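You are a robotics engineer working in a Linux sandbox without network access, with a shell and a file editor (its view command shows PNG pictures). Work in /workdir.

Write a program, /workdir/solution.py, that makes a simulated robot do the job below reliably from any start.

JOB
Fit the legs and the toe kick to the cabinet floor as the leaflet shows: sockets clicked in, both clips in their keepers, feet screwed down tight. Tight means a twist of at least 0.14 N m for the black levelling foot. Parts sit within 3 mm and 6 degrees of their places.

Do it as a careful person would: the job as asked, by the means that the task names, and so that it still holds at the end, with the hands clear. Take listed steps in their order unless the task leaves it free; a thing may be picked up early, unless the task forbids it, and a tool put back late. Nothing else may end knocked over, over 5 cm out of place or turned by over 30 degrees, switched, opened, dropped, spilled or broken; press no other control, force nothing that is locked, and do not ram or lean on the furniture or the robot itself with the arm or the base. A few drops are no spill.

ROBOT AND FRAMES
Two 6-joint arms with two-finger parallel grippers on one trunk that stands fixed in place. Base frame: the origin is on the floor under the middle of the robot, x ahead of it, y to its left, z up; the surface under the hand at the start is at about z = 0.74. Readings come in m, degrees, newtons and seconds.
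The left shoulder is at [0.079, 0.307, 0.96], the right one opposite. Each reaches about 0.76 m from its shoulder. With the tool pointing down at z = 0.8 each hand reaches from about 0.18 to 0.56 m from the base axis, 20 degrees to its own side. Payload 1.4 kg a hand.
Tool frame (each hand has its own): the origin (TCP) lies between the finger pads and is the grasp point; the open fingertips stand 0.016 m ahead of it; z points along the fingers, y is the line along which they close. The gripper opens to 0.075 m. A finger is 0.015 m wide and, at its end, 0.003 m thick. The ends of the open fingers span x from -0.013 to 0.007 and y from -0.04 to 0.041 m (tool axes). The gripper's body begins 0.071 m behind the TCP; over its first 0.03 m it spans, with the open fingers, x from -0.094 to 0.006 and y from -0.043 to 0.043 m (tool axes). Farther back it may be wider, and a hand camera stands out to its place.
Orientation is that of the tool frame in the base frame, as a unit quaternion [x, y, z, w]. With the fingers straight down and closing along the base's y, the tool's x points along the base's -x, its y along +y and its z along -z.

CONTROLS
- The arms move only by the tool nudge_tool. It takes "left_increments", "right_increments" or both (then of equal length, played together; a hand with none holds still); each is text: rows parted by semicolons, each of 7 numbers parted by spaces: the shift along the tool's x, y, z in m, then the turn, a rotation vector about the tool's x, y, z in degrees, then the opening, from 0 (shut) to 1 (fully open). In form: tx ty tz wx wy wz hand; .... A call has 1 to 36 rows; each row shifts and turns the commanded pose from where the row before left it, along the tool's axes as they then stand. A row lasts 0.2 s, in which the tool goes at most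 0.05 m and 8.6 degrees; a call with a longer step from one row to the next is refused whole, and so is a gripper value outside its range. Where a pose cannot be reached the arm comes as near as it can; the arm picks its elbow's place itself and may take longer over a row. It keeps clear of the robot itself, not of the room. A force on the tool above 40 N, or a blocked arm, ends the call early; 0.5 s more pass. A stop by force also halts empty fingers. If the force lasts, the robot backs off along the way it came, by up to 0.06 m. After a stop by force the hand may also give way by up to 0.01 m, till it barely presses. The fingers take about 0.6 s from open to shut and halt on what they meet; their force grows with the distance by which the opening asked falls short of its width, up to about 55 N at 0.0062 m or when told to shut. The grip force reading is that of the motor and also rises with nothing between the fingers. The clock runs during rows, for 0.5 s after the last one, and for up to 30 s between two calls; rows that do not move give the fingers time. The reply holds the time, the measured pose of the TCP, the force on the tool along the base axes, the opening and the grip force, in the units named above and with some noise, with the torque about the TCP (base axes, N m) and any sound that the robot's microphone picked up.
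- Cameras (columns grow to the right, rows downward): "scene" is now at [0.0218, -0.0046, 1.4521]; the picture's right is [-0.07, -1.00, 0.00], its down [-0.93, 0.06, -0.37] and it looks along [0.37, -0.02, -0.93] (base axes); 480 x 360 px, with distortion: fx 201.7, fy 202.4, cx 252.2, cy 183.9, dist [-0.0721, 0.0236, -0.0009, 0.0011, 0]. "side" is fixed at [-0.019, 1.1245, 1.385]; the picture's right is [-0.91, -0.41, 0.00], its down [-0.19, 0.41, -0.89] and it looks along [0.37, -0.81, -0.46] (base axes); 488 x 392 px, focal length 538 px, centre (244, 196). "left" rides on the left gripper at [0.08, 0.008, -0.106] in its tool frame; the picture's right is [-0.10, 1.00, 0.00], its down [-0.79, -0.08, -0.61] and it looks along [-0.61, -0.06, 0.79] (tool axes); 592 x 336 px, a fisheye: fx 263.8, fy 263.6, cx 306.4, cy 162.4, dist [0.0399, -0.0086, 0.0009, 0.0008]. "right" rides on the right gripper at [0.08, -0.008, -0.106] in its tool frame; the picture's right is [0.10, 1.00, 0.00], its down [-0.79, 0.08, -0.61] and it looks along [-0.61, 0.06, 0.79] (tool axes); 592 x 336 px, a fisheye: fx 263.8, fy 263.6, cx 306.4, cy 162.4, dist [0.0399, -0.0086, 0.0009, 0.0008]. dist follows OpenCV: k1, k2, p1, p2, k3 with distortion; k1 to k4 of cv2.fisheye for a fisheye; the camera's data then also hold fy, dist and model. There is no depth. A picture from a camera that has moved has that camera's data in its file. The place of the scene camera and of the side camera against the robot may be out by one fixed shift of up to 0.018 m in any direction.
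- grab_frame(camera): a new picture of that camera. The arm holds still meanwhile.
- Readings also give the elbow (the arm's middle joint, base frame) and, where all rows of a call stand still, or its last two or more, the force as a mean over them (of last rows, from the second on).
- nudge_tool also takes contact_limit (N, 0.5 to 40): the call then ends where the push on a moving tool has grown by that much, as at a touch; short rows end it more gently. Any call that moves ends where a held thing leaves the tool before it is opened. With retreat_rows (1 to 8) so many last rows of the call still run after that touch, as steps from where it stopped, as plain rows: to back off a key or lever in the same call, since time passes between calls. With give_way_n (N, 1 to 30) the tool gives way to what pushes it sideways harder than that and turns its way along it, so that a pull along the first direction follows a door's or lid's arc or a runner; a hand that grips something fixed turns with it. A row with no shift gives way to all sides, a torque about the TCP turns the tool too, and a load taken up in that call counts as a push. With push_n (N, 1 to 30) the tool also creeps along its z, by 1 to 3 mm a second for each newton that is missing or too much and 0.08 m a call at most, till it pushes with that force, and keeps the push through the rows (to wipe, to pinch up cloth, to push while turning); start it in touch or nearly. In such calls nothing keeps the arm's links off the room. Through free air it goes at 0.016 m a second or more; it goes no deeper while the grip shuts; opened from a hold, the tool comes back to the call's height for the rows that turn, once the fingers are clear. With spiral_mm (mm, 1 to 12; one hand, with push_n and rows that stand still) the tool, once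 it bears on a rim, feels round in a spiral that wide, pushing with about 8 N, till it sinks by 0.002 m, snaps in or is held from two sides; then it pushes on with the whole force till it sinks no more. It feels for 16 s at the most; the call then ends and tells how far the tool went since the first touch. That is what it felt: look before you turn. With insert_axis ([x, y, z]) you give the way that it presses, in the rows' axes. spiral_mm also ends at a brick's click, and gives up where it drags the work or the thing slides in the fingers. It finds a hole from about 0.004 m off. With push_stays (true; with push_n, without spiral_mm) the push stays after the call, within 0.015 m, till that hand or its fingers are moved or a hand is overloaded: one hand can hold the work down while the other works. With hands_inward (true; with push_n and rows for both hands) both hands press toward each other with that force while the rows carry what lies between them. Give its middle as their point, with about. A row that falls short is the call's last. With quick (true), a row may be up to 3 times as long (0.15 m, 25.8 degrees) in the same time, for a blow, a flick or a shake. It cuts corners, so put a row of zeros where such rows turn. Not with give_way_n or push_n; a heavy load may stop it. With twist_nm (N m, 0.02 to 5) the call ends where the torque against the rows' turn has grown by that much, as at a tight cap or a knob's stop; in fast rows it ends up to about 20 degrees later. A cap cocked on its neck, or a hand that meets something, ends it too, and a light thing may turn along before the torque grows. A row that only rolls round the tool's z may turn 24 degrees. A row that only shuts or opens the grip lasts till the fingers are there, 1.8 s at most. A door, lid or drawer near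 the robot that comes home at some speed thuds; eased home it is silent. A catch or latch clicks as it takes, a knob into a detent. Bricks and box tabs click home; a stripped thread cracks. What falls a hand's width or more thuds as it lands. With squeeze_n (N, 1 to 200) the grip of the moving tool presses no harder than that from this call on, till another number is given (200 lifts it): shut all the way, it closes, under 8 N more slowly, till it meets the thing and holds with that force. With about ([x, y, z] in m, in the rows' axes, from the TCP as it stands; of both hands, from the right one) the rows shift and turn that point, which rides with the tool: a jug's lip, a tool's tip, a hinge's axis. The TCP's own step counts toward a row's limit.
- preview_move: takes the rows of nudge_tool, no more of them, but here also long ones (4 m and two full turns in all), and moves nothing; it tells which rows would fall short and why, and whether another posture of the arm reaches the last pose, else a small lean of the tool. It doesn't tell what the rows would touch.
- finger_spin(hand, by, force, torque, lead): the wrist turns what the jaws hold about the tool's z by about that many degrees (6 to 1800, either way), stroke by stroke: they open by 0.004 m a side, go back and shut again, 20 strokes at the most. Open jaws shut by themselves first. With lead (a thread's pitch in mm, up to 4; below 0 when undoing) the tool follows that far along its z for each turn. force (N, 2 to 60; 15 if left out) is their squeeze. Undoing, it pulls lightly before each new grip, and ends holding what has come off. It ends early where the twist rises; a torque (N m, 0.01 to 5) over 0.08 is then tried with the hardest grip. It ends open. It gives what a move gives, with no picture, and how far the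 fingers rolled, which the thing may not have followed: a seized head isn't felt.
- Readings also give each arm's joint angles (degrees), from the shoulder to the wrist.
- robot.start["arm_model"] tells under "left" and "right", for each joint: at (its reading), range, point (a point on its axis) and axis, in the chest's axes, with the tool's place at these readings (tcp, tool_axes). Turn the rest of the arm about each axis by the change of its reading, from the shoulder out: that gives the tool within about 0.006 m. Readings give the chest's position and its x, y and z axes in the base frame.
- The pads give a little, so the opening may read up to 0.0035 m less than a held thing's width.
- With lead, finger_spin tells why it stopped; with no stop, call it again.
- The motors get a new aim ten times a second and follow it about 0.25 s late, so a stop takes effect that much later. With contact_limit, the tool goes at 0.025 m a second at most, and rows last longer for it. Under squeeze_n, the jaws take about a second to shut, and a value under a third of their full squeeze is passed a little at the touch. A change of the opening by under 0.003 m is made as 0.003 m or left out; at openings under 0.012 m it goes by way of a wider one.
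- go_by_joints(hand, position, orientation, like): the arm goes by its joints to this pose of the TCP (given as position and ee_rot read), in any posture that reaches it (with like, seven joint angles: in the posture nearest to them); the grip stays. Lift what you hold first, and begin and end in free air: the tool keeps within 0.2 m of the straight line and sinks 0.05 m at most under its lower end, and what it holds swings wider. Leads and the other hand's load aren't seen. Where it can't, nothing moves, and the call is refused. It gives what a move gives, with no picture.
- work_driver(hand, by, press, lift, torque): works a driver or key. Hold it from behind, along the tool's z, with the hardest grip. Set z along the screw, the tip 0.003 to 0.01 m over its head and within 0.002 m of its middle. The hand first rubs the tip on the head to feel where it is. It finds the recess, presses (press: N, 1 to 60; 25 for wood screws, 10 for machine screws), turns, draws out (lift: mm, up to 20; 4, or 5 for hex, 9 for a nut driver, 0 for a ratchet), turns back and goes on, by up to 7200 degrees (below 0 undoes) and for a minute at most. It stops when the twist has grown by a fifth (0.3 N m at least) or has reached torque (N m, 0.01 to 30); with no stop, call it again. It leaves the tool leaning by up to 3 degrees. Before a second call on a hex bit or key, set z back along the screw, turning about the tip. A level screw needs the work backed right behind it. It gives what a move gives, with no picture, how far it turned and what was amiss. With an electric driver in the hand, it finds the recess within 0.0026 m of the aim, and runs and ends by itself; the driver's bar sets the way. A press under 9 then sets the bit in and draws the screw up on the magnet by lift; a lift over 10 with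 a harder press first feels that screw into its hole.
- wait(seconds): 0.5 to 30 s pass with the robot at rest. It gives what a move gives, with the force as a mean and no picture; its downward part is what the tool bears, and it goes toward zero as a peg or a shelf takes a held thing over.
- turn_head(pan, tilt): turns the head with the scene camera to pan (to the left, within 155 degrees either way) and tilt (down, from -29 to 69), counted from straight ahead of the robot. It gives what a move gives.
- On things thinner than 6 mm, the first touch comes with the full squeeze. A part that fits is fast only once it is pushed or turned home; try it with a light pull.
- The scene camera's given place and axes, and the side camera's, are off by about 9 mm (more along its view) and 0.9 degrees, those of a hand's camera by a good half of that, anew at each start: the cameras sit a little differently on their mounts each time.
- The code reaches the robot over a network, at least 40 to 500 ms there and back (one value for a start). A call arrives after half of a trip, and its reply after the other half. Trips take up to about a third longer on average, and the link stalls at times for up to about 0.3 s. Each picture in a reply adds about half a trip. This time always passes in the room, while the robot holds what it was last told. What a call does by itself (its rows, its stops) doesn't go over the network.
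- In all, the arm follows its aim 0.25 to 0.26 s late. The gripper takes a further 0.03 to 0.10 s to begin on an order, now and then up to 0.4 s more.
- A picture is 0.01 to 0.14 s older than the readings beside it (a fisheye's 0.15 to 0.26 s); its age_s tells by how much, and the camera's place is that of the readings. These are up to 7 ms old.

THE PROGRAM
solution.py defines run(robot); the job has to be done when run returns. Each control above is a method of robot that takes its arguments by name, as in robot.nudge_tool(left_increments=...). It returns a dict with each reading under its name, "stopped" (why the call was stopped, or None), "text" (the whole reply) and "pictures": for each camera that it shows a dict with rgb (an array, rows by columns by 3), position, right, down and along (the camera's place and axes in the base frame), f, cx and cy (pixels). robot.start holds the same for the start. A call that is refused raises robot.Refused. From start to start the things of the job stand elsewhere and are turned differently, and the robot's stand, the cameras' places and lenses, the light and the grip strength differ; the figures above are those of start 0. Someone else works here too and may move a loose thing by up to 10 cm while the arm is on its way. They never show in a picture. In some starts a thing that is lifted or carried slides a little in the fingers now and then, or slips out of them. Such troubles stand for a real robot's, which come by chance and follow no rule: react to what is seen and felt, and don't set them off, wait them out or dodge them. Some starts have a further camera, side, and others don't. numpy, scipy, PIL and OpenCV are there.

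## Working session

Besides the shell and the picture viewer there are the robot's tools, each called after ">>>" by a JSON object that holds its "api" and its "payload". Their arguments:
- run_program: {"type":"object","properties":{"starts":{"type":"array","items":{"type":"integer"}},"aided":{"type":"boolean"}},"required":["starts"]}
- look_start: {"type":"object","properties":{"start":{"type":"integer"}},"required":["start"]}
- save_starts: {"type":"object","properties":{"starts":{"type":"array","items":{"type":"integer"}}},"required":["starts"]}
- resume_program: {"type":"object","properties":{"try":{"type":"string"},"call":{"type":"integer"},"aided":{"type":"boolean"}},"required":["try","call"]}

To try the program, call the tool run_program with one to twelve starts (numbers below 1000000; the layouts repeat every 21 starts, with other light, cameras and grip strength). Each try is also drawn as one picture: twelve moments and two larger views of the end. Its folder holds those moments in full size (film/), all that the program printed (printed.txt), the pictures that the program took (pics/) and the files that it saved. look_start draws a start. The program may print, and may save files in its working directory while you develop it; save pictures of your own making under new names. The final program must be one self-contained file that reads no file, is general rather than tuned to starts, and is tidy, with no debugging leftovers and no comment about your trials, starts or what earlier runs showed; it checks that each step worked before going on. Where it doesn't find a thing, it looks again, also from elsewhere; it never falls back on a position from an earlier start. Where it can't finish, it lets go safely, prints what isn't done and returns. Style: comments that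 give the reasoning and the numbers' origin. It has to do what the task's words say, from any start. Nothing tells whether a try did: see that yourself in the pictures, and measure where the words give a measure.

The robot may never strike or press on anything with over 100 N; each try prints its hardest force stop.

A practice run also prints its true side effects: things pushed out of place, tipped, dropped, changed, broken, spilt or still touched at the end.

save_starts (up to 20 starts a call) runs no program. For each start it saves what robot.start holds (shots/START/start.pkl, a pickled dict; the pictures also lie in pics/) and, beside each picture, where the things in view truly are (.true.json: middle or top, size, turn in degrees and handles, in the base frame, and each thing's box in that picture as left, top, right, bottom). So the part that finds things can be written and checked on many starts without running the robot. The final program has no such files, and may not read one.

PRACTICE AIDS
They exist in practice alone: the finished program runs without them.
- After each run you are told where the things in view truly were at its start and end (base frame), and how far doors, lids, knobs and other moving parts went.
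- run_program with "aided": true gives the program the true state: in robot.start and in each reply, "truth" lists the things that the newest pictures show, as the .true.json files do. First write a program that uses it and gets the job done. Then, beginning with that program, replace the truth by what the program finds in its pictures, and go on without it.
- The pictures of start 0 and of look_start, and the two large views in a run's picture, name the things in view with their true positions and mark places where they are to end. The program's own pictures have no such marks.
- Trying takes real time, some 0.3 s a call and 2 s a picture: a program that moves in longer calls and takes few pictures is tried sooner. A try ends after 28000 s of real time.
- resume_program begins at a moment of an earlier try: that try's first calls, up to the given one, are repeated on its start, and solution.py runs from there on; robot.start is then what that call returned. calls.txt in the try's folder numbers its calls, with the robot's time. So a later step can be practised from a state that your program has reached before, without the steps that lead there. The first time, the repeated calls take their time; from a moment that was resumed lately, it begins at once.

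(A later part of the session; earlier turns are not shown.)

```bash
cd /workdir; cat src/p5_world.py
```

```text
# ------------------------------------------------------------------------------- calibration

class Calibration:
    """A Kalman filter over all that is off: for each arm its base, its joints' fixed errors,
    their errors that come and go with the posture, and the camera's mount; the head camera's
    mount; and the panel's pose. It also stands for the panel as the holder of fitted parts."""

    SIZE = 60
    FIXED = {"left": slice(0, 6), "right": slice(24, 30)}
    PASSING = {"left": slice(6, 12), "right": slice(30, 36)}
    BASE = {"left": slice(12, 18), "right": slice(36, 42)}
    MOUNT = {"left": slice(18, 24), "right": slice(42, 48), "scene": slice(48, 54)}
    PLACE = slice(54, 60)
    # Degrees. The task gives 2 to 6 at the fingertips; nearly all of it sits in the wrist.
    FIXED_SPREAD = np.array([0.5, 0.6, 0.6, 3, 3, 3])
    PASSING_SPREAD = np.array([0.07, 0.1, 0.1, 0.18, 0.18, 0.18])

    def __init__(self):
        self.x, self.P, self.panel = np.zeros(self.SIZE), np.zeros((self.SIZE,) * 2), None
        self.last_joints = {}
        for name in SIDES:
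            self.restart(self.FIXED[name], np.diag(self.FIXED_SPREAD ** 2))
            self.restart(self.PASSING[name], np.diag(self.PASSING_SPREAD ** 2))
            self.restart(self.BASE[name], spread((12, 4, 4), (0.4, 0.5, 0.2)))
            self.restart(self.MOUNT[name], spread((3, 3, 6), 0.4))
        self.restart(self.MOUNT["scene"], spread((9, 9, 14), 0.9))

    def restart(self, part, cov):
        self.x[part] = self.P[part] = self.P[:, part] = 0
        self.P[part, part] = cov

    def set_panel(self, X):
        self.panel = X
        self.restart(self.PLACE, spread((20, 20, 1), (0.1, 0.1, 3)))

    def loosen_panel(self, millimetres, degrees):
        self.P[self.PLACE, self.PLACE] += spread((millimetres, millimetres, 0), (0, 0, degrees))

    @property
    def pose(self):
        return self.panel @ twist(self.x[self.PLACE])

    def offsets(self, name, x=None):
        x = self.x if x is None else x
        return x[self.FIXED[name]] + x[self.PASSING[name]]

    def base(self, name, x=None):
        at = shoulder(SIDES[name])
        return shift(at) @ twist((self.x if x is None else x)[self.BASE[name]]) @ shift(-at)

    def correction(self, name, q, x=None):
        """What turns a pose as read into the true one."""
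        read, true = tool_at(SIDES[name], [q, q + self.offsets(name, x)])
        return self.base(name, x) @ true @ inverse(read)

    def mounted(self, view, x=None):
        return view.given @ twist((self.x if x is None else x)[self.MOUNT[view.name]])

    def camera(self, view, x=None):
        if view.name not in SIDES:
            return self.mounted(view, x)
        return self.correction(view.name, view.joints, x) @ self.mounted(view, x)

    def panel_in(self, view, x):
        return inverse(self.camera(view, x)) @ self.panel @ twist(x[self.PLACE])

    def base_in(self, view, x):
        return inverse(self.camera(view, x))

    def tool_in(self, view, x=None):
        return inverse(self.mounted(view, x)) @ view.tool

    def moved(self, name, q):
        """The passing errors are forgotten over some 30 degrees of travel."""
        keep = np.exp(-0.02 - norm(q - self.last_joints.get(name, q)) / 30)
        part = self.PASSING[name]
        self.last_joints[name] = q
        self.x[part] *= keep
        self.P[part] *= keep
        self.P[:, part] *= keep
        self.P[part, part] += (1 - keep ** 2) * np.diag(self.PASSING_SPREAD ** 2)

    def linear(self, predict, view, x):
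        X, H = predict(view, x), np.zeros((6, self.SIZE))
        parts = [table[view.name] for table in (self.FIXED, self.PASSING, self.BASE, self.MOUNT)
                 if view.name in table]
        for k in np.r_[(*parts, self.PLACE)]:
            D = inverse(X) @ predict(view, x + 1e-6 * np.eye(self.SIZE)[k])
            H[:, k] = D[[0, 1, 2, 2, 0, 1], [3, 3, 3, 1, 2, 0]] / 1e-6
        return X, H

    def expect(self, predict, view):
        """The pose in the camera that predict gives, and its covariance."""
        X, H = self.linear(predict, view, self.x)
        return X, H @ self.P @ H.T

    def learn(self, predict, view, fit):
        # Neighbouring edge points share their errors, hence half the information and a floor.
        noise = np.linalg.inv(fit.info / 2 + np.eye(6)) + spread_in(spread(0.15, 0.04), fit.X)
        X, cov = self.expect(predict, view)
        miss = untwist(inverse(X) @ fit.X)
        if view.name in SIDES and miss @ np.linalg.solve(cov + noise, miss) > 20:
            # A surprise: under load or at full stretch the joints give way by up to a degree.
            part = self.PASSING[view.name]
            self.P[part, part] += np.diag((5 * self.PASSING_SPREAD) ** 2)
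        x = self.x
        for _ in range(3):
            X, H = self.linear(predict, view, x)
            gain = self.P @ H.T @ np.linalg.inv(H @ self.P @ H.T + noise)
            before, x = x, self.x + gain @ (untwist(inverse(X) @ fit.X) + H @ (x - self.x))
            if np.abs(H @ (x - before)).max() < 0.005:
                break
        rest = np.eye(self.SIZE) - gain @ H
        self.x, self.P = x, rest @ self.P @ rest.T + gain @ noise @ gain.T
        view.pose = self.camera(view)


# ------------------------------------------------------------------------------- height maps
# Seen from above, in cells of 2 mm; rows run along x.

CELL, MAP_CORNER, MAP_SHAPE = 0.002, np.array([-0.1, -0.85]), (575, 850)
MAP_XY = MAP_CORNER + CELL * np.stack(np.indices(MAP_SHAPE), -1)
# The slab that carries the arms; it can overhang the table.
PLATFORM = Shape([box((-74, 166), (-430, 430), (797, 857), BLACK)], DARK)
ARM_BASES = Shape([Tube(1000 * shoulder(side)[:2], 58, (857, 1040), BLACK) for side in SIDES.values()], DARK)


def cells(points):
    k = ((points[..., :2] - MAP_CORNER) / CELL + 0.5).astype(np.int32)
    return np.clip(k[..., 0], 0, MAP_SHAPE[0] - 1), np.clip(k[..., 1], 0, MAP_SHAPE[1] - 1)


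def largest(mask):
    _, labels, stats, _ = cv2.connectedComponentsWithStats(mask.astype(np.uint8))
    return labels == 1 + stats[1:, cv2.CC_STAT_AREA].argmax() if len(stats) > 1 else labels > 0


def filled(mask):
    """The convex hull of a mask."""
    out = np.zeros(mask.shape, np.uint8)
    if mask.any():
        cv2.fillConvexPoly(out, cv2.convexHull(cv2.findNonZero(mask.astype(np.uint8))), 1)
    return out > 0


def stamp(heights, shape, X):
    """Raise a height map to the tops of a shape's solids."""
    for solid in shape.solids:
        points = carry(X, solid.points)
        hull = cv2.convexHull(np.stack(cells(points)[::-1], -1))
        x, y, w, h = cv2.boundingRect(hull)
        patch = cv2.fillConvexPoly(np.zeros((h, w), np.float32), hull - np.int32([x, y]),
                                   float(points[:, 2].max()))
        np.maximum(heights[y:y + h, x:x + w], patch, out=heights[y:y + h, x:x + w])


class Obstacles:
    """A height map, widened by each of some clearances."""

    CLEARANCES = (0.002, 0.004, 0.008, 0.014, 0.022)

    def __init__(self, heights):
        self.maps = []
        for step in np.diff((0,) + self.CLEARANCES):
            heights = cv2.dilate(heights, disc(round(step / CELL)))
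            self.maps.append(heights)

    def level(self, points, margin):
        """How many of the clearances each cloud keeps while it stays a margin above the map."""
        rows, columns = cells(points)
        flat, z = rows * MAP_SHAPE[1] + columns, points[..., 2] - margin
        level, alive = np.zeros(len(points), int), np.arange(len(points))
        for heights in self.maps:
            alive = alive[(z[alive] > heights.ravel()[flat[alive]]).all(-1)]
            level[alive] += 1
        return level


# ------------------------------------------------------------------------------------- scene

class Scene:
    """What is known of the table, and the ways to learn it from pictures."""

    def __init__(self, robot):
        self.robot, self.calibration = robot, Calibration()
        self.arms, self.things, self.mats = {}, [], {}
        self.mat = self.fixed = None
        self.numbers = itertools.count()
        self.snapped, self.last_loss = False, np.array([0.2, 0, TABLE])

    @property
    def panel(self):
        return self.calibration.pose

    def loose(self, kind=None):
        return [t for t in self.things if t.holder is None and kind in (None, t.kind)]

    def missing(self):
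        return [k for k in LEAFLET_ORDER if sum(t.kind is k for t in self.things) < k.count]

    def heights(self, without=()):
        heights = self.fixed.copy()
        stamp(heights, PANEL, self.panel)
        for thing in self.things:
            if thing not in without and thing.holder in (None, self.calibration):
                stamp(heights, thing.kind.shape, thing.pose)
        return heights

    def support(self, point):
        """Height of the level on which a thing at this point would rest."""
        x, y, _ = np.abs(carry(inverse(self.panel), point))
        return self.panel[2, 3] if x < 0.19 and y < 0.12 else TABLE

    def picture(self, name):
        arm = self.arms.get(name)
        if arm:
            # A picture is up to 0.26 s old, and a stretched arm is slow to come to rest.
            arm.call("wait", seconds=0.5 if arm.joints[2] > 45 else 2)
        view = View(self.robot.grab_frame(camera=name)["pictures"][name], self.mats.get(name))
        view.name, view.number, self.mats[name] = name, next(self.numbers), view.mat
        if arm:
            view.joints, view.tool, view.width = arm.joints, arm.read_pose, arm.width
            view.given = arm.read_pose @ arm.mount
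            self.calibration.moved(name, arm.joints)
        view.pose = self.calibration.camera(view)
        return view

    def standing(self, without=()):
        """All that is known, with its pose."""
        posed = [(PLATFORM, LEVEL)] + [(t.kind.shape, t.pose) for t in self.things if t not in without]
        if self.calibration.panel is not None and PANEL not in without:
            posed.append((PANEL, self.panel))
        return posed

    def bodies(self, view, without=()):
        """All that is known to stand in a picture, posed in its camera's frame."""
        posed = [(shape, inverse(view.pose) @ X) for shape, X in self.standing(without)]
        if view.name in SIDES:
            tool = self.calibration.tool_in(view)
            posed.append((HOUSING, tool))
            posed += [(FINGERS[s], tool @ shift([0, s * view.width / 2, 0])) for s in FINGERS]
        return [(shape, X) for shape, X in posed if carry(X, shape.middle)[2] > -shape.radius]

    # -- calibrating

    def see_fingers(self, view):
        """The fingers' place in the picture tells how the camera sits on its mount."""
        X, cov = self.calibration.expect(self.calibration.tool_in, view)
        fit = best_fit(view, finger_pair(view.width), X, cov + spread(0.3, 0.1), [(HOUSING, X)], 10)
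        if fit.quality > 0.45:
            self.calibration.learn(self.calibration.tool_in, view, fit)

    def see_platform(self, view):
        """The robot's own platform tells how the head camera sits."""
        X, cov = self.calibration.expect(self.calibration.base_in, view)
        fit = max((Fit(view, PLATFORM, X, 1.5 * cov, seed=seed) for seed in range(8)), key=lambda f: f.score)
        if fit.quality > 0.5:
            # The arms hide its ends, so the fit says little of its place along the front edge.
            fit.info = np.linalg.inv(np.linalg.inv(fit.info + np.eye(6)) + spread((0, 25, 0), 0))
            self.calibration.learn(self.calibration.base_in, view, fit)

    def fit_panel(self, view, slack=(0.3, 0.05)):
        X, cov = self.calibration.expect(self.calibration.panel_in, view)
        cov = 1.5 * cov + spread((slack[0], slack[0], 0.3), (0.05, 0.05, slack[1])) + spread_in(spread(2, 0.3), X)
        return best_fit(view, PANEL, X, cov, self.bodies(view, [PANEL]), 5, enough=0.55)

    def see_panel(self, view):
        """Calibrate on the panel, allowing for a shove if it is not where it was.
        None if too little of it can show in this picture."""
        for slack in ((0.3, 0.05), (4, 1.5)):
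            fit = self.fit_panel(view, slack)
            if fit.outline.weight.sum() < 40:
                return None
            if fit.quality > 0.45 and fit.score > 0.4:
                if slack[0] > 1:
                    self.calibration.loosen_panel(*slack)
                self.calibration.learn(self.calibration.panel_in, view, fit)
                return True
        return False

    # -- the whole table, from the head

    def from_above(self, view, layer, z):
        """A layer of the picture as a map of the level z."""
        uv = view.show(np.dstack([MAP_XY, np.full(MAP_SHAPE, z)])).astype(np.float32)
        return cv2.remap(layer.astype(np.float32), uv, None, cv2.INTER_LINEAR)

    def map_mat(self, view):
        """The mat, and the leaflet: the large white area that reaches into it from behind."""
        green = np.uint8(self.from_above(view, view.classes[MAT], TABLE) > 0.5)
        green = cv2.morphologyEx(green, cv2.MORPH_OPEN, disc(6))
        mat = filled(green & largest(cv2.dilate(green, disc(30))))
        # It may go on for some 6 cm where the platform hides it.
        hidden = self.from_above(view, view.cover([(PLATFORM, inverse(view.pose))], 3), TABLE) > 0.5
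        mat |= hidden & np.roll(mat, -30, 0)
        white = (self.from_above(view, view.classes[WHITE], TABLE) > 0.5) & mat & (MAP_XY[..., 0] > 0.4)
        self.leaflet = np.uint8(filled(largest(cv2.morphologyEx(np.uint8(white), cv2.MORPH_CLOSE, disc(3)))))
        self.mat = cv2.erode(np.uint8(mat), disc(5)) > cv2.dilate(self.leaflet, disc(3))

    def find_panel(self, view):
        """The best match of a wooden rectangle, then the way round that suits its holes."""
        wood = self.from_above(view, view.classes[WOOD], TABLE + PANEL_THICKNESS) * self.mat
        wood, matches = wood[::2, ::2].astype(np.float32), []
        for heading in range(0, 180, 3):
            x, y, _ = np.abs(carry(rot(2, -heading), grid((-240, 240), (-240, 240), (0, 0), 4))).T
            outside = np.maximum(x - 0.19, y - 0.12).reshape(121, 121)
            match = cv2.filter2D(wood, -1, np.float32(np.where(outside < 0, 1, -1.0 * (outside < 0.016))))
            matches.append((match.max(), heading, np.unravel_index(match.argmax(), match.shape)))
        _, heading, cell = max(matches)
        X = shift([*MAP_XY[::2, ::2][cell], TABLE + PANEL_THICKNESS]) @ rot(2, heading)
        holes = mm(*((x + peg, y, 0) for x, y in SOCKET_PLACES for peg in (-24, 24)))
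        cov, others = spread((4, 4, 8), (0.7, 0.7, 1.5)), self.bodies(view, [PANEL, *self.things])
        fit = best_fit(view, PANEL, inverse(view.pose) @ X, cov, others)
        if self.calibration.panel is None:
            half = min(rot(2, [0, 180]),
                       key=lambda R: lookup(view.tone, view.pixels(carry(fit.X @ R, holes)))[:, 0].sum())
        else:
            half = min(rot(2, [0, 180]), key=lambda R: gap(X @ R, self.panel)[1])
        fit = best_fit(view, PANEL, fit.X @ half, cov, others)
        if fit.quality < 0.35:
            raise Trouble("the panel is not to be seen")
        self.calibration.set_panel(X @ half)
        self.calibration.learn(self.calibration.panel_in, view, fit)

    def map_fixtures(self, view):
        """Heights of what never moves: the table, the wooden holders, the leaflet and the robot."""
        self.fixed = np.full(MAP_SHAPE, TABLE, np.float32)
        wood = view.classes[WOOD] * ~view.cover(self.bodies(view, self.loose(SOCKETS) + self.loose(FEET)), 3)
        wood = ((self.from_above(view, wood, TABLE + 0.012) > 0.5) & self.mat).astype(np.uint8)
        wood = cv2.morphologyEx(cv2.morphologyEx(wood, cv2.MORPH_OPEN, disc(3)), cv2.MORPH_CLOSE, disc(13))
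        # The sockets' rack is broad and 14 mm high, the feet's channel narrow and 19 mm.
        rack = cv2.dilate(cv2.morphologyEx(wood, cv2.MORPH_OPEN, disc(14)), disc(8))
        self.fixed += wood * np.where(rack, 0.014, 0.019)
        # The leaflet leans back by about 35 degrees and is 0.25 m high.
        behind = np.cumsum(cv2.dilate(self.leaflet, disc(2)), 0) * CELL
        behind = np.where(behind > 0, np.cumsum(behind > 0, 0) * CELL, 0)
        self.fixed += np.where(behind > 0, np.minimum(0.02 + 1.7 * behind, 0.3), 0)
        stamp(self.fixed, PLATFORM, LEVEL)
        stamp(self.fixed, ARM_BASES, LEVEL)

    # -- single things

    def see(self, view, thing, *slacks, least=0.42):
        """Measure a thing near its known pose. True if the picture bears it out. A wider slack
        is tried unless a narrower one has fitted plainly, and has to fit distinctly better."""
        guess, best = inverse(view.pose) @ thing.pose, None
        held = thing.holder in self.arms.values()
        # The glossy board, and a part in the hand's shade, take on the colours around them.
        colour = 0.3 if thing.kind is BOARDS or held else 0.6
        for slack in slacks:
            fit = best_fit(view, thing.kind.shape, guess, thing.cov + slack, self.bodies(view, [thing]), 3)
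            if fit.score > least and fit.support > 15 and fit.colours()[0] > colour:
                best, least = fit, fit.score + 0.05
                if fit.score > 0.68:
                    break
        if best is None:
            return False
        # Most close views show neither end of the board, and a fitted leg cannot turn.
        if thing.kind is not BOARDS and thing.holder is not self.calibration:
            best = best.scanned(thing.kind.subtle)
        X = best.X.copy()
        if thing.kind in (SOCKETS, LEGS, CLIPS):
            # From near by, their bevelled edges make these seem 1.3 mm farther off than they are.
            X[:3, 3] -= 0.0013 * unit(carry(X, thing.kind.shape.middle))
        thing.put(view.pose @ X)
        thing.cov, thing.seen_from, thing.seen_in = best.narrowed(), norm(X[:3, 3]), view.number
        return True

    def see_standing(self, view, thing):
        """Measure a thing that is known to stand upright on the table or the panel. A view that
        shows little must not undo a better one, so it is first taken not to have moved."""
        X = thing.pose
        thing.put(shift([*X[:2, 3], self.support(X[:3, 3])]) @ rot(2, thing.heading))
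        thing.cov[2:5] = thing.cov[:, 2:5] = 0
        return self.see(view, thing, spread((0.3, 1, 0.5), (0.15, 0.15, 0.3)), spread((6, 6, 0.5), (0.15, 0.15, 3)),
                        least=0.48)

    def unhidden(self, eye, thing, bodies):
        """Which of a thing's points these bodies leave in sight of an eye."""
        points = carry(inverse(eye) @ thing.pose, thing.kind.points)
        return cast([(shape, inverse(eye) @ X) for shape, X in bodies], unit(points))[0] > norm(points) - 0.003

    def in_view(self, view, thing):
        """The share of a thing that nothing known hides and that lies inside the picture."""
        points = carry(inverse(view.pose) @ thing.pose, thing.kind.points)
        bodies = [(shape, view.pose @ X) for shape, X in self.bodies(view, [thing])]
        return (self.unhidden(view.pose, thing, bodies) & view.inside(view.pixels(points)) & (points[:, 2] > 0)).mean()

    def has_left(self, view, thing):
        """Whether a thing's place is in plain view and lacks its colour."""
        mask = view.silhouette(thing.kind.shape, inverse(view.pose) @ thing.pose) > 0
        return self.in_view(view, thing) > 0.6 and view.likeness(thing.kind.shape)[mask].mean() < 0.45

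    def resting_slack(self, thing, millimetres, degrees):
        """Doubt about a resting thing: mostly in its place and heading."""
        return spread_in(spread((millimetres, millimetres, 1.5), (1, 1, degrees)),
                         inverse(upright(thing.pose)))

    def review(self, view, wanted=None, near=0.42):
        """Measure again the loose things in plain view, and a wanted one even if it is partly
        hidden; forget those that are not there, and find those that are missing."""
        doubted = []
        for thing in sorted(self.loose(), key=lambda t: norm(t.middle - view.pose[:3, 3])):
            distance = norm(thing.middle - view.pose[:3, 3])
            shown = self.in_view(view, thing) if distance < near else 0
            if thing.kind is BOARDS:
                if shown > 0.2:
                    thing.doubts = 0 if self.see_standing(view, thing) else thing.doubts + (thing is wanted)
                if thing.doubts > 1:
                    self.things.remove(thing)
            # Kind and rest are decided anew whenever the camera has come much nearer.
            elif shown > (0.4 if thing is wanted else 0.8) and (
                    distance < 0.7 * thing.seen_from
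                    or not self.see(view, thing, self.resting_slack(thing, 2.5, 3), least=0.5)):
                self.things.remove(thing)
                doubted.append(thing)
        self.find(view, SMALL_KINDS, near)
        # Against the leaflet or the panel a part is hard to find afresh. It is kept if it still
        # fits, and for two more looks if at least its colour is still there.
        for thing in doubted:
            if all(norm(other.middle - thing.middle) > 0.035 for other in self.loose()):
                fits = self.see(view, thing, self.resting_slack(thing, 5, 8), least=0.55)
                thing.doubts = 0 if fits else thing.doubts + 1
                if fits or (thing.doubts < 3 and not self.has_left(view, thing)):
                    self.things.append(thing)
        # A leg, foot or clip that seems nearly upright is so exactly, as nothing could prop it.
        for thing in self.loose():
            if thing.seen_in == view.number and thing.kind in (LEGS, FEET, CLIPS) and tilt(thing.pose) < 9:
                middle = thing.kind.shape.middle
                thing.put(shift(thing.middle) @ rot(2, thing.heading) @ shift(-middle))

    def find(self, view, kinds, near):
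        """Explain the blobs of these kinds' colours that no known thing accounts for."""
        uv = np.dstack(np.meshgrid(*(np.arange(1.5, n, 4) for n in view.size)))
        ground = view.on_level(uv, TABLE + 0.015)
        allowed = self.mat[cells(ground)] & view.inside(uv, 0) & (norm(ground - view.pose[:3, 3]) < near + 0.15)
        allowed = np.kron(allowed, np.ones((4, 4), bool)) \
            & ~view.cover(self.bodies(view, [] if kinds == (BOARDS,) else [PANEL]), 2)
        tried = np.zeros_like(allowed)
        likeness = np.max([view.likeness(k.shape) for k in kinds], 0)
        for _ in range(24):
            mask = cv2.morphologyEx(np.uint8((likeness > 0.5) & allowed & ~tried), cv2.MORPH_OPEN,
                                    disc(3 if view.fisheye else 1))
            blob = largest(mask)
            if not blob.any():
                return
            centre = np.argwhere(blob).mean(0)[::-1]
            reach = norm(view.on_level(centre, TABLE + 0.02) - view.pose[:3, 3])
            # The smallest part, a clip on its side, shows some 900 square mm.
            small = blob.sum() * (reach / view.focal[0]) ** 2 < 4e-4
            thing = None if small or reach > near else self.explain(view, blob, allowed, kinds)
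            if thing is None:
                tried |= blob
                continue
            thing.seen_in = view.number
            self.add(thing)
            allowed &= ~view.cover([(thing.kind.shape, inverse(view.pose) @ thing.pose)], 2)
            if kinds == (BOARDS,):
                return

    def add(self, thing):
        """Two things cannot share a place; and one too many means that another has gone."""
        for old in self.loose():
            if norm(old.middle - thing.middle) < (0.06 if old.seen_from > 0.6 > thing.seen_from
                                                  and old.kind is thing.kind else 0.025):
                self.things.remove(old)
        self.things.append(thing)

    def explain(self, view, blob, allowed, kinds):
        """The kind and resting pose that best explain a blob, or a part of it."""
        x, y, w, h = cv2.boundingRect(np.uint8(blob))
        centre, to_camera = np.argwhere(blob).mean(0)[::-1], inverse(view.pose)
        floor = self.support(view.on_level(centre, TABLE + 0.03))
        others, fits = self.bodies(view), []
        for kind in kinds:
            shape, likeness = kind.shape, view.likeness(kind.shape)
            if (likeness[blob] > 0.7).mean() < 0.15:
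                continue
            pixels = view.focal[0] / norm(view.on_level(centre, floor + 0.04) - view.pose[:3, 3])
            half = int(1.25 * shape.radius * pixels) + 2
            votes = np.pad((2 * likeness - 1) * allowed, half).astype(np.float32)
            window, matches = votes[y:y + h + 2 * half, x:x + w + 2 * half], []
            for R, unusual in kind.poses(3 if kind is BOARDS else 15):
                middle = carry(R, shape.middle)

                def pose_at(uv):
                    return shift(view.on_level(uv, floor + middle[2]) - middle) @ R

                template = view.silhouette(shape, to_camera @ pose_at(centre), centre - half, (2 * half + 1,) * 2)
                match = cv2.matchTemplate(window, np.float32(template), cv2.TM_CCORR)
                _, most, _, at = cv2.minMaxLoc(match)
                matches.append((most / blob.sum() - unusual, unusual, pose_at(np.add(at, (x, y)) * 1.0)))
            chosen = []
            for value, unusual, X in sorted(matches, key=lambda m: -m[0]):
                if len(chosen) < 4 and all(min(gap(X @ S, Y)[1] for S in kind.alike) > 22 for Y in chosen):
                    chosen.append(X)
                    fits.append((value, unusual, kind, X))
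        best = None
        for value, unusual, kind, X in sorted(fits, key=lambda f: -f[0])[:7]:
            turn = 2 if kind is BOARDS else 7
            cov = spread_in(spread((3, 3, 4), (2, 2, turn)), inverse(upright(X) @ shift(kind.shape.middle)))
            fit = Fit(view, kind.shape, to_camera @ X, cov, others, 3)
            share, shown, shading = fit.colours()
            mask = view.silhouette(kind.shape, fit.X) * allowed
            value = ((2 * view.likeness(kind.shape) - 1) * mask).sum() / blob.sum()
            value = 0.7 * value + fit.score + 0.5 * share + 0.3 * shading - unusual
            # The board's glossy face may mirror the mat, but then its long edges are plain.
            sound = fit.score > 0.55 and share > 0.5 and shown > 0.4 if kind is BOARDS else \
                fit.score > 0.42 and share > 0.7 and shown > 0.55
            if sound and fit.support > 10 + 15 * view.fisheye and (best is None or value > best[0]):
                best = value, kind, fit
        if best is None:
            return None
        kind, fit = best[1], best[2].scanned(best[1].subtle)
        return Thing(kind, view.pose @ fit.X, fit.narrowed(), norm(fit.X[:3, 3]))
```

```bash
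cd /workdir; cat src/p6_arm.py src/p7_survey.py
```

```text
# -------------------------------------------------------------------------------------- arms

# N m per radian, from the joints' deflection under known loads.
STIFFNESS = np.array([330, 330, 370, 13.5, 13, 8])


class Arm:
    """One arm. Aim is the pose last commanded and read_pose the one that the motors tell;
    pose is where the tool truly is, as far as the calibration knows."""

    def __init__(self, name, scene):
        self.name, self.side, self.scene = name, SIDES[name], scene
        self.read(scene.robot.start)
        self.aim, self.opening, self.lead = self.read_pose, FULL_OPENING, np.zeros(6)
        self.mount = inverse(self.read_pose) @ camera_pose(scene.robot.start["pictures"][name])
        self.load_width, self.load_as_taken, self.mishaps = 0, LEVEL, []

    def read(self, reply):
        def value(key):
            return np.array(reply[f"{self.name}_{key}"], float)

        self.read_pose = shift(value("position"))
        self.read_pose[:3, :3] = Rotation.from_quat(value("ee_rot")).as_matrix()
        q, s = value("joint angles"), self.side
        self.joints = np.array([-s * q[0], q[1], q[3], q[4], s * (q[5] - 90), s * q[6]])
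        self.width, self.force = float(value("gripper_width")), value("force")
        self.torque = value("ft_torque")

    @property
    def pose(self):
        return self.scene.calibration.correction(self.name, self.joints) @ self.read_pose

    def joints_at(self, M):
        """The joint readings at which the tool truly is at M."""
        calibration = self.scene.calibration
        return joints_for(self.side, inverse(calibration.base(self.name)) @ M) - calibration.offsets(self.name)

    def pose_at(self, q):
        calibration = self.scene.calibration
        return calibration.base(self.name) @ tool_at(self.side, q + calibration.offsets(self.name))

    def call(self, control, **arguments):
        reply = getattr(self.scene.robot, control)(**arguments)
        for arm in self.scene.arms.values():
            arm.read(reply)
        self.scene.snapped |= "snap" in reply["text"]
        return reply

    def send(self, aims, opening=None, rest=0, **options):
        """Command these poses in turn, then some rows of rest. The reply's "short" tells
        whether the call ended early."""
        self.opening = self.opening if opening is None else min(opening, FULL_OPENING)
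        steps, last = [], self.aim
        for aim in aims:
            distance, angle = gap(last, aim)
            # A row may go 0.05 m and 8.6 degrees.
            for pose in between(last, aim, 1 + int(max(distance / 0.04, angle / 8))):
                steps.append(untwist(inverse(last) @ pose))
                last = pose
        steps += [np.zeros(6)] * rest
        for k in range(0, len(steps), 36):
            rows = "; ".join("%.5f %.5f %.5f %.3f %.3f %.3f %.4f"
                             % (*d[:3], *np.degrees(d[3:]), self.opening / FULL_OPENING)
                             for d in steps[k:k + 36])
            reply = self.call("nudge_tool", **{self.name + "_increments": rows}, **options)
            reply["short"] = bool(reply["stopped"]) or "out of reach" in reply["text"]
            if reply["short"]:
                last = self.read_pose
                break
        self.aim = last
        thing = self.load
        if thing and not self.opening and (self.width < self.load_width - 0.008 or "left the tool" in reply["text"]):
            self.scene.things.remove(thing)
            self.scene.last_loss = self.pose[:3, 3]
            raise Trouble(f"the {thing.kind.name} slipped out of the fingers")
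        return reply

    def as_read(self, M):
        return inverse(self.scene.calibration.correction(self.name, self.joints_at(M))) @ M

    def follow(self, poses, opening=None, rest=1):
        """Go through true poses in free air."""
        reply = self.send([self.as_read(M) for M in poses], opening, rest)
        if reply["short"]:
            raise Trouble(f"the {self.name} arm was stopped on its way: {reply['stopped'] or 'out of reach'}")

    def off(self, goal, point):
        """What is missing to a goal: the shift of a point of the tool, and the turn (base axes)."""
        pose = self.pose
        return np.r_[carry(goal, point) - carry(pose, point), untwist(goal @ inverse(pose))[3:]]

    def nudged(self, motion, point):
        """The aim after such a motion."""
        centre = carry(self.aim, point)
        return shift(centre) @ twist(motion) @ shift(-centre) @ self.aim

    def settle(self, goal, point=PAD, within=0.001, degrees=1.0, tries=6):
        """Friction leaves the tool millimetres from its aim: move the aim until it is there.
        Each try backs off by more than every joint's friction and comes again the same way,
        so that the friction is the same each time."""
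        for _ in range(tries):
            off = self.off(goal, point)
            if norm(off[:2]) < within and abs(off[2]) < 0.0015 and np.degrees(norm(off[3:])) < degrees:
                return
            aim = self.nudged(off, point)
            away = tool_at(self.side, joints_for(self.side, shift(0.007 * UP) @ aim) + [0.5, 0, 0, 0, -1.4, 1.5])
            reply = self.send([away, away, *between(away, aim, 2)], rest=1)
            if reply["stopped"]:
                raise Trouble(f"the {self.name} hand has met something")
            if reply["short"]:
                return

    def anchor(self, pose):
        """Note how far the aim has to lead, against friction and weight, to be at this true pose."""
        self.lead = joints_for(self.side, self.aim) - self.joints_at(pose)

    def bent(self, pose, point, force, torque=(0, 0, 0)):
        """The aim at which the soft joints, held at a true pose, exert a force at a point of the
        tool and a torque (base axes)."""
        q = self.joints_at(pose)
        bend = jacobian(self.side, q, point).T @ np.r_[force, torque] / STIFFNESS
        return tool_at(self.side, q + self.lead + np.degrees(bend))

    def work(self, point, moves, opening=None, rest=1, **options):
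        """Go through true poses, each with the loads that the tool is to exert there."""
        return self.send([self.bent(pose, point, *loads) for pose, *loads in moves], opening, rest, **options)

    def shyness(self, tools):
        """What has gone wrong once is likely to go wrong again if it is done the same way."""
        return sum(2 * (norm((tools - M)[..., :3, 3]) < 0.08) * (norm((tools - M)[..., :3, :3]).max(-1) < 0.35)
                   for M in self.mishaps)

    # -- finding a way

    @property
    def load(self):
        return next((thing for thing in self.scene.things if thing.holder is self), None)

    def points(self, opening):
        """Points of the hand and of what it holds, in the tool frame."""
        if self.load is None:
            return hand_points(opening, self.side)
        return np.vstack([hand_points(self.width, self.side), carry(self.load.X, self.load.kind.points)])

    def clearance(self, tools, opening, obstacles):
        """The level of clearance that the empty hand has at each of these poses."""
        hand = hand_points(opening, self.side)
        # The robot keeps clear of its platform by its own readings, not by the truth.
        x, _, z = carry(tool_at(self.side, self.joints_at(tools)), hand).T
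        edge, _, top = PLATFORM.points.max(0)
        return obstacles.level(carry(tools, hand), 0.001) * ~((x < edge + 0.001) & (z < top)).any(0)

    def route(self, goal, opening):
        """A way up and out of the present pose, across by the joints, and down to the goal."""
        obstacles = Obstacles(self.scene.heights())
        points = np.vstack([self.points(opening), self.points(self.opening)])

        def ways_out(M):
            outward = unit((M[:3, 3] - shoulder(self.side)) * [1, 1, 0])
            for up, out in itertools.product((0, 0.025, 0.05, 0.08, 0.12, 0.17, 0.23),
                                             (0, -0.04, -0.09, -0.15, 0.04, 0.09)):
                way = np.array(between(M, shift(up * UP + out * outward) @ M, 6 if up or out else 1))
                q = self.joints_at(way)
                # Straight up nothing can be in the way.
                if joint_room(q).min() > min(1, joint_room(self.joints_at(M)) - 0.01) and (
                        not out or obstacles.level(carry(way, points), 0.004).min() >= 2):
                    yield up + 1.5 * abs(out), list(way), q[-1]

        pairs = sorted(itertools.product(ways_out(self.pose), list(ways_out(goal))),
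                       key=lambda pair: pair[0][0] + pair[1][0])
        # Where the wrist's range lets the tool rise no farther, the shoulder can swing it higher.
        for (margin, level), swing in itertools.product(((0.025, 5), (0.012, 3)), (0, 14, 28)):
            for (_, up, first), (_, down, last) in pairs:
                stops = [first, *(q - [0, swing, 0, 0, 0, 0] for q in (first, last)), last]
                legs = [self.pose_at(np.linspace(a, b, 2 + int(np.abs(b - a).max() / 2)))
                        for a, b in zip(stops, stops[1:])]
                if all(obstacles.level(carry(leg, points), margin).min() >= level
                       for leg in (legs[1][[0, -1]], legs[1][::4], np.vstack(legs))):
                    return thinned([self.pose, *up, *np.vstack(legs), *down[::-1], goal])
        raise Trouble(f"no free way for the {self.name} hand")

    def travel(self, goal, opening=None):
        """Go to a pose in free air; the other arm gets out of the way first."""
        for other in self.scene.arms.values():
            if other is not self and gap(goal, self.home)[0] > 0.01:
                other.park()
        opening = self.opening if opening is None else opening
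        self.follow(self.route(goal, opening), opening, rest=2)

    @property
    def home(self):
        """Beside the robot, out of the head camera's view of the table."""
        return hand_pose((0.16, 0.52 * self.side, 1.0), 60 * self.side, 0)

    @property
    def parked(self):
        return gap(self.pose, self.home)[0] < 0.04

    def park(self):
        if not self.parked:
            self.travel(self.home)

    def view_points(self, point, distance, obstacles):
        """Poses at which the tool points at a place from a distance, with their costs and rolls.
        That puts the place into the half of the picture that the fingers leave free."""
        headings, pitches, nearer = (a.ravel() for a in np.meshgrid(
            np.arange(-180, 180, 15), np.arange(-20, 61, 10), (0, 0.05, 0.1, 0.16)))
        poses = hand_pose(point, headings, pitches) @ shift(np.outer(distance + nearer, -UP))
        q = self.joints_at(poses)
        cost = (pitches / 40) ** 2 + 12 * nearer + np.abs(q[:, 4]) / 60 + np.abs(q[:, 5]) / 200
        fit = np.flatnonzero(joint_room(q) > 6)
        fit = fit[obstacles.level(carry(poses[fit], self.points(FULL_OPENING)), 0.03) == 5]
        return poses[fit], cost[fit], q[fit, 5]


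def thinned(poses):
    """As few of the poses as keep the steps within a row's length; corners stay."""
    kept = [poses[0]]
    for before, pose, after in zip(poses, poses[1:], poses[2:]):
        distance, angle = gap(kept[-1], after)
        so_far, on = pose[:3, 3] - kept[-1][:3, 3], after[:3, 3] - pose[:3, 3]
        if distance > 0.035 or angle > 7.5 or (min(norm(so_far), norm(on)) > 0.001
                                               and unit(so_far) @ unit(on) < 0.8):
            kept.append(pose)
    return kept[1:] + [poses[-1]]


# ------------------------------------------------------------------------------------ survey

class Survey(Scene):
    """The scene together with the arms that go and look at it."""

    def __init__(self, robot):
        super().__init__(robot)
        self.arms = {name: Arm(name, self) for name in SIDES}

    def views(self, point, distance, thing=None, count=3):
        """Hand pictures of a place, each from another side, the best first. If a thing is
        given, from where the others hide little of it."""
        obstacles, choices, eyes = Obstacles(self.heights()), [], []
        for arm in self.arms.values():
            poses, costs, _ = arm.view_points(point, distance, obstacles)
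            for k in np.argsort(costs)[:40 * (arm.load is None)]:
                eye = carry(poses[k], CAMERA_PLACE)
                hidden = 0 if thing is None else 1 - self.unhidden(shift(eye), thing, self.standing([thing])).mean()
                choices.append((costs[k] + 6 * hidden + 0.6 * arm.parked, eye, arm, poses[k]))
        for _, eye, arm, pose in sorted(choices, key=lambda choice: choice[0]):
            if count and all(norm(eye - used) > 0.08 for used in eyes):
                eyes.append(eye)
                try:
                    arm.travel(pose, FULL_OPENING)
                except Trouble:
                    if len(eyes) > 3:
                        raise
                    continue
                count -= 1
                view = self.picture(arm.name)
                self.see_panel(view)
                yield view

    def overview(self):
        for arm in self.arms.values():
            arm.park()
        return self.picture("scene")

    def begin(self, pan):
        self.calibration, self.things = Calibration(), []
        # The hands start well above the table and go outward and back from there.
        for arm in self.arms.values():
            ends = joints_for(arm.side, np.array([arm.aim, arm.home]))
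            arm.follow(thinned(tool_at(arm.side, np.linspace(*ends, 30))))
        self.robot.turn_head(pan=pan, tilt=62)
        view = self.picture("scene")
        self.see_platform(view)
        self.map_mat(view)
        self.find_panel(view)
        self.map_fixtures(view)
        for arm in self.arms.values():
            self.calibrate(arm)
        # Now that the hands have placed the panel, the head's picture can be placed by it.
        view.pose = self.calibration.camera(view)
        self.map_mat(view)
        self.find(view, (BOARDS,), 2)
        self.find(view, SMALL_KINDS, 2)
        self.map_fixtures(view)

    def calibrate(self, arm):
        """Views of the panel with the wrist turned three ways sort out the joints' errors."""
        for roll in (0, 70, -70):
            poses, costs, rolls = arm.view_points(self.panel[:3, 3] + mm(-30, 60 * arm.side, 0), 0.19,
                                                  Obstacles(self.heights()))
            arm.travel(poses[np.argmin(costs + np.abs(rolls - roll) / 15)])
            view = self.picture(arm.name)
            self.see_fingers(view)
            self.see_panel(view)

    def inspect(self):
        """Take a closer look at what only the head has seen, from the right to the left."""
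        for _ in range(14):
            rough = [t for t in self.loose() if t.seen_from > 0.6 and t.kind is not BOARDS]
            if not rough:
                return
            thing = min(rough, key=lambda t: t.middle[1])
            near = [t.middle for t in rough if norm(t.middle - thing.middle) < 0.16]
            for view in self.views(np.mean(near, 0), 0.16, count=1):
                self.review(view)
            thing.seen_from = min(thing.seen_from, 0.59)

    def look_round(self):
        """See from the head what has changed on the table."""
        view = self.overview()
        if not self.see_panel(view):
            self.find_panel(view)
            self.inspect_panel()
        self.things = [t for t in self.things if t.holder is not None or not self.has_left(view, t)]
        if BOARDS in self.missing():
            self.find(view, (BOARDS,), 2)
        self.find(view, SMALL_KINDS, 2)
        self.inspect()

    def inspect_panel(self):
        for _ in self.views(self.panel[:3, 3], 0.19, count=2):
            pass

    def search(self, wanting):
        """Go over the table with the hand cameras for as long as some kinds are wanting."""
        places = [p for p in grid((220, 660), (-480, 480), (750, 750), 240) if self.mat[cells(p)]]
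        for point in [self.last_loss] + sorted(places, key=lambda p: norm(p - self.last_loss)):
            for view in self.views(point, 0.14, count=1) if wanting() else ():
                self.review(view)
                if BOARDS in wanting():
                    self.find(view, (BOARDS,), 0.6)
```

```bash
cd /workdir; cat src/p8_plan.py
```

```text
# ---------------------------------------------------------------------------------- planning

HOVER = 0.05
# By how much the fingers stand wider than the part as they come and go.
GAPE = 0.014
# The cost of keeping none, one, ... all of the clearances from the things around.
CROWDING = np.array([np.inf, 5, 1.6, 0.6, 0.2, 0])
# What has to be free around a panel that is moved.
PANEL_ROOM = Shape([box((-200, 200), (-135, 135), (0, 99), BLACK)], DARK)


class Access:
    """For a part at a pose: what each grasp (columns) costs each arm (rows), and its tool pose."""

    def __init__(self, arms, kind, pose, obstacles, lift=HOVER, bias=Arm.shyness):
        self.pose, self.widths = pose, kind.widths
        tools = pose @ kind.alike[:, None] @ kind.grasps
        lean = 180 - tilt(tools)
        costs = np.full((len(arms),) + lean.shape, np.inf)
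        for cost, arm in zip(costs, arms):
            near = np.nonzero(lean < 62)
            q = arm.joints_at(tools[near])
            room = np.minimum(joint_room(q), joint_room(arm.joints_at(shift(lift * UP) @ tools[near])))
            # The wrist is soft, so a leaning tool presses badly; at the end of a range it
            # cannot correct its place.
            value = (lean[near] / 30) ** 2 + 6 / np.maximum(room, 1) + (q[:, 5] / 200) ** 2
            for width in np.unique(kind.widths):
                k = np.flatnonzero((room > 2) & (kind.widths[near[1]] == width))
                chosen = near[0][k], near[1][k]
                cost[chosen] = value[k] + CROWDING[arm.clearance(tools[chosen], width + GAPE, obstacles)]
            cost += bias(arm, tools)
        self.costs = costs.min(1)
        self.tools = tools[costs.argmin(1), np.arange(len(kind.grasps))]


class Move:
    """One pick and place: the tool's poses at both ends, and where the part is to be."""

    def __init__(self, arms, thing, start, target, costs):
        self.index = np.unravel_index(costs.argmin(), costs.shape)
        self.thing, self.arm, self.cost = thing, arms[self.index[0]], costs[self.index]
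        self.pick, self.place, self.target = start.tools[self.index], target.tools[self.index], target.pose
        self.width, self.final = start.widths[self.index[1]], False
        # Fingers that go down beside the board come along their own line, to keep clear of it.
        self.way_up = -self.pick[:3, 2] / -self.pick[2, 2] if thing.kind is BOARDS else UP
        self.top = carry(start.pose, thing.kind.points)[:, 2].max() - carry(self.pick, FINGER_POINTS)[:, 2].min()
        self.hover = self.raised(max(HOVER, self.top + 0.02))

    def raised(self, height):
        return shift(height * self.way_up) @ self.pick


class Drag(Move):
    """A way to bring nearer a part that no grasp reaches. The very fingertips nip its near end
    and lift it a little or, with no width between them, hook into it and draw it along."""

    def __init__(self, arm, thing, pick, width, cost, obstacles):
        self.arm, self.thing, self.pick, self.width, self.final = arm, thing, pick, width, False
        points = carry(thing.pose, thing.kind.points)
        self.way_up, self.top = UP, points[:, 2].max() - carry(pick, FINGERTIP)[2]
        self.hover, self.lift = self.raised(0.035) @ shift(-0.03 * UP), 0.025 * (width > 0)
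        inward = (shoulder(arm.side) - thing.middle) * [1, 1, 0]
        ways = carry(rot(2, np.arange(-60, 61, 15)), np.outer(np.arange(0.01, 0.125, 0.01), unit(inward)))

        def free(height, level):
            moved = shift(ways.reshape(-1, 3) + height * UP)
            return ((obstacles.level(carry(moved, points), -0.006) >= level)
                    & (arm.clearance(moved @ pick, width + GAPE, obstacles) > 0)).reshape(ways.shape[:2])

        gains = (norm(inward) - norm(inward - ways)) * np.minimum.accumulate(free(self.lift, 1), 1) * free(0, 3)
        self.way = ways.reshape(-1, 3)[gains.argmax()]
        self.cost = 30 + cost - 60 * gains.max() if gains.max() > 0.02 else np.inf


def nipped(tool, points):
    """The tool's pose centred on the points that lie between its fingers, their width, and the
    risk that they slip out: the contacts should face each other, with nothing wider just beyond."""
    x, y, z = 1000 * carry(inverse(tool), points).T
    sections = np.array(FINGER_SECTIONS)[::-1]
    back, front = (np.interp(z, sections[:, 0], sections[:, k]) for k in (1, 2))
    held, beyond = ((z < 13.5 + more) & (x > back - more) & (x < front + more) for more in (-1, 5))
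    if held.sum() < 6 or not 15 < np.ptp(y[held]) < 55:
        return tool, 0, np.inf
    low, high = y[held].min(), y[held].max()
    one, other = (np.c_[x, z][held & (np.abs(y - side) < 1)] for side in (low, high))
    skew = cKDTree(one).query(other)[0].min() / (high - low)
    flare, depth = np.ptp(y[beyond]) - (high - low), 13.5 - z[held].min()
    risk = 8 * skew + flare + 12 / depth if skew < 0.35 and flare < 3.5 else np.inf
    return tool @ shift(mm(0, (low + high) / 2, 0)), (high - low) / 1000, risk


class Planner(Survey):
    # Poses through which the panel is about to be moved.
    panel_track = ()
    # The move that is being prepared, and what it costs to give it up.
    intent = None

    def seats(self, kind):
        """Poses of the fitted parts in the panel's frame."""
        if kind is BOARDS:
            return [shift(mm(0, -99.8, 0))]
        height = {SOCKETS: 0, LEGS: 6, CLIPS: 22, FEET: 84 - 14.6}[kind]
        return [shift(mm(x, y, height)) for x, y in SOCKET_PLACES[-kind.count:]]

    def spots(self, thing, heights):
        """Free, level places where a part can be put down to be taken in another way."""
        kind, found = thing.kind, []
        floor = np.where(self.mat, heights, 9).astype(np.float32)
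        for seat in self.seats(SOCKETS):
            stamp(floor, Shape([box((-50, 50), (-40, 40), (0, 99), BLACK)], DARK), self.panel @ seat)
        stamp(floor, BOARD, self.panel @ self.seats(BOARDS)[0])
        for pose in self.panel_track:
            stamp(floor, PANEL_ROOM, pose)
        points = grid((200, 640), (-480, 480), (0, 0), 20)
        for R in rot(2, np.arange(0, 360 / len(kind.alike), 15 if kind is BOARDS else 45)):
            R, taken = R @ kind.rests[0][0], []
            outline = carry(R, kind.points)[::3]
            around = np.vstack([outline + step for step in grid((-14, 14), (-14, 14), (0, 0), 14)])
            under = floor[cells(points[:, None] + around)]
            # The middle of the table first, as both hands reach it.
            for k in sorted(np.flatnonzero(np.ptp(under, axis=1) < 0.002),
                            key=lambda k: norm(points[k] - [0.38, 0, 0])):
                if under[k].max() < self.support(points[k]) + 0.002 and len(taken) < 14 \
                        and all(norm(points[k] - p) > 0.085 for p in taken):
                    taken.append(points[k])
                    found.append(shift(points[k] + self.support(points[k]) * UP) @ R)
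        return found

    def heights_when_fitted(self, thing):
        """The heights around a loose part by the time at which it will be wanted."""
        heights = self.heights([thing])
        for kind in LEAFLET_ORDER[:LEAFLET_ORDER.index(thing.kind) + 1]:
            for seat in self.seats(kind) if kind is not BOARDS or thing.kind is not BOARDS else ():
                stamp(heights, kind.shape, self.panel @ seat)
        return heights

    def access(self, thing, heights=None):
        """The grasps of a loose part where it lies."""
        heights = self.heights([thing]) if heights is None else heights
        # A part that is measured as sunk into the table shows that the table is that much lower.
        sunk = max(0, TABLE - carry(thing.pose, thing.kind.points)[:, 2].min())
        return Access(self.arms.values(), thing.kind, thing.pose, Obstacles(heights - sunk), bias=self.reluctance)

    def reluctance(self, arm, tools):
        """A hand on its way to a part keeps to its plan unless another is far better."""
        if self.intent is None:
            return arm.shyness(tools)
        move, loyalty = self.intent
        change = 10 * norm((tools - move.pick)[..., :3, 3]) + norm((tools - move.pick)[..., :3, :3]).max(-1)
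        return arm.shyness(tools) + loyalty * np.minimum(change + (arm is not move.arm), 1)

    def plan_aside(self, thing):
        """The cheapest move of a part, loose or held, to some free spot near it."""
        arm, heights = thing.holder, self.heights([thing])
        arms = [arm] if arm else list(self.arms.values())
        kind = thing.kind.held_as(thing.X, arm.load_width) if arm else thing.kind
        start, obstacles, moves = None if arm else self.access(thing), Obstacles(self.heights_when_fitted(thing)), []
        for X in self.spots(thing, heights):
            stage = Access(arms, kind, X, obstacles)
            costs = stage.costs + kind.costs + 5 * norm(X[:3, 3] - thing.middle) + (0 if arm else start.costs)
            moves.append(Move(arms, thing, start or stage, stage, costs))
        return self.cheapest(moves, [] if arm else [thing], f"there is no way to put the {kind.name} aside")

    @staticmethod
    def lies_on(thing, kind, seat):
        """Whether a thing lies on a part's seat (base frame) or within a finger's breadth of it."""
        place = cKDTree(carry(seat, kind.points)[:, :2])
        return place.query(carry(thing.pose, thing.kind.points)[:, :2])[0].min() < 0.015

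    def goal(self, kind, seat, heights):
        """The grasps at a seat, and what each costs for the fitting itself."""
        goal = Access(self.arms.values(), kind, seat, Obstacles(heights), kind.stroke + 0.025)
        # Beyond 30 degrees of lean the wrist gives way so much under a push that parts jam.
        return goal, (2 * goal.costs + np.maximum(150 - tilt(goal.tools), 0) / 2 + kind.blindness
                      + np.where(kind.costs > 1, np.inf, kind.costs))

    def panel_way(self):
        """The shift of the panel, if any is needed, that brings the toe kick's place within reach."""
        def cost(nearer):
            return self.goal(BOARDS, shift([-nearer, 0, 0]) @ self.panel @ self.seats(BOARDS)[0], self.fixed)[1].min()

        def rubbing(way):
            track = carry(shift(np.outer((0.3, 0.6, 1), way)) @ self.panel, grid((-195, 195), (-120, 120), (0, 0), 5))
            return (self.fixed[cells(track)] > TABLE + 0.005).sum() + 500 * abs(way[1])

        if cost(0) < 6:
            return None
        nearer = next((d for d in np.arange(0.02, 0.15, 0.01) if cost(d) < 3.5), 0.15)
        return min((np.array([-nearer, y, 0]) for y in np.arange(-0.03, 0.031, 0.005)), key=rubbing)

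    def plan(self, kind, seat):
        """The first move of the cheapest way to bring one of the loose parts to its seat."""
        arms = list(self.arms.values())
        # A part of this kind that lies on the seat has to be the one, or it would be in the way.
        things = [thing for thing in self.loose(kind) if self.lies_on(thing, kind, seat)] or self.loose(kind)
        if not things:
            raise Trouble(f"no {kind.name} is to be found")
        goal, to_go = self.goal(kind, seat, self.heights(things if len(things) == 1 else ()))
        if not np.isfinite(to_go).any():
            raise Trouble(f"no hand reaches the seat of the {kind.name}")
        starts, moves = {}, []
        for thing in things:
            start = starts[thing] = self.access(thing)
            moves.append(Move(arms, thing, start, goal, start.costs + to_go))
            moves[-1].final = True
        if moves and min(move.cost for move in moves) < to_go.min() + 5:
            return min(moves, key=lambda move: move.cost)

        # Putting a part down on the way costs 4; twice is the most that is planned for.
        for thing, start in starts.items():
            if not np.isfinite(start.costs).any():
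                continue
            heights = self.heights([thing])
            obstacles = Obstacles(heights)
            stages = [Access(arms, kind, X, obstacles) for X in self.spots(thing, heights)]
            onward = to_go
            for _ in range(2):
                values = [stage.costs + kind.costs + 4 + (stage.costs + onward).min() for stage in stages]
                onward = np.min([to_go, *values], 0)
            moves += [Move(arms, thing, start, stage, start.costs + value) for stage, value in zip(stages, values)]
            if min(move.cost for move in moves) < to_go.min() + 10:
                break
        return self.cheapest(moves, things, f"no {kind.name} can be taken")

    def cheapest(self, moves, things, complaint):
        """The cheapest of the moves or, if none can be made, of the ways to drag one of the things."""
        best = min(moves, key=lambda move: move.cost, default=None)
        if best is None or np.isinf(best.cost):
            best = min((d for thing in things for d in self.drags(thing)), key=lambda d: d.cost, default=None)
        if best is None or np.isinf(best.cost):
            raise Trouble(complaint)
        return best

    def drags(self, thing):
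        """The most promising ways to drag a small part that lies far out."""
        arm = min(self.arms.values(), key=lambda arm: norm(thing.middle - shoulder(arm.side)))
        x, y, _ = thing.middle - shoulder(arm.side)
        if np.hypot(x, y) < 0.6 or thing.kind is BOARDS:
            return []
        points = carry(thing.pose, np.vstack([run[0] for solid in thing.kind.shape.solids
                                              for run in solid.edges(UP, 0.0015)]))
        floor, holds = points[:, 2].min(), []
        obstacles = Obstacles(self.heights([thing]) - max(0, TABLE - floor))
        for heading, lean in itertools.product(np.degrees(np.arctan2(y, x)) + np.arange(-24, 25, 8), range(44, 69, 3)):
            for roll, height in itertools.product(range(-60, 61, 15), np.arange(0.008, 0.033, 0.004)):
                tips = carry(shift([*thing.middle[:2], floor + height]) @ rot(2, heading), grid((8, -34), (0, 0), (0, 0), 2))
                tools = hand_pose(tips, heading, lean) @ rot(2, roll) @ shift(-FINGERTIP)
                # As far in as the arm reaches.
                holds += [nipped(tool, points) for tool in tools[joint_room(arm.joints_at(tools)) > 1][:1]]
            # On its side the hand reaches 2 cm farther: enough to hook a clip's ring, if not to nip it.
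            if thing.kind is CLIPS and abs(thing.pose[2, 2]) > 0.9:
                holds += [(hand_pose([*thing.pose[:2, 3], floor + 0.012], heading, lean) @ rot(2, roll)
                           @ shift(-FINGERTIP), 0, lean / 6) for roll in (90, -90)]
        rated = []
        for tool, width, risk in holds:
            room = joint_room(arm.joints_at(tool)) if np.isfinite(risk) else 0
            if room > 0.5:
                risk += 2 / room + CROWDING[arm.clearance(tool[None], width + GAPE, obstacles)[0]]
                rated.append((tool, width, risk + self.reluctance(arm, tool)))
        return [Drag(arm, thing, *hold, obstacles) for hold in sorted(rated, key=lambda hold: hold[2])[:12]]
```

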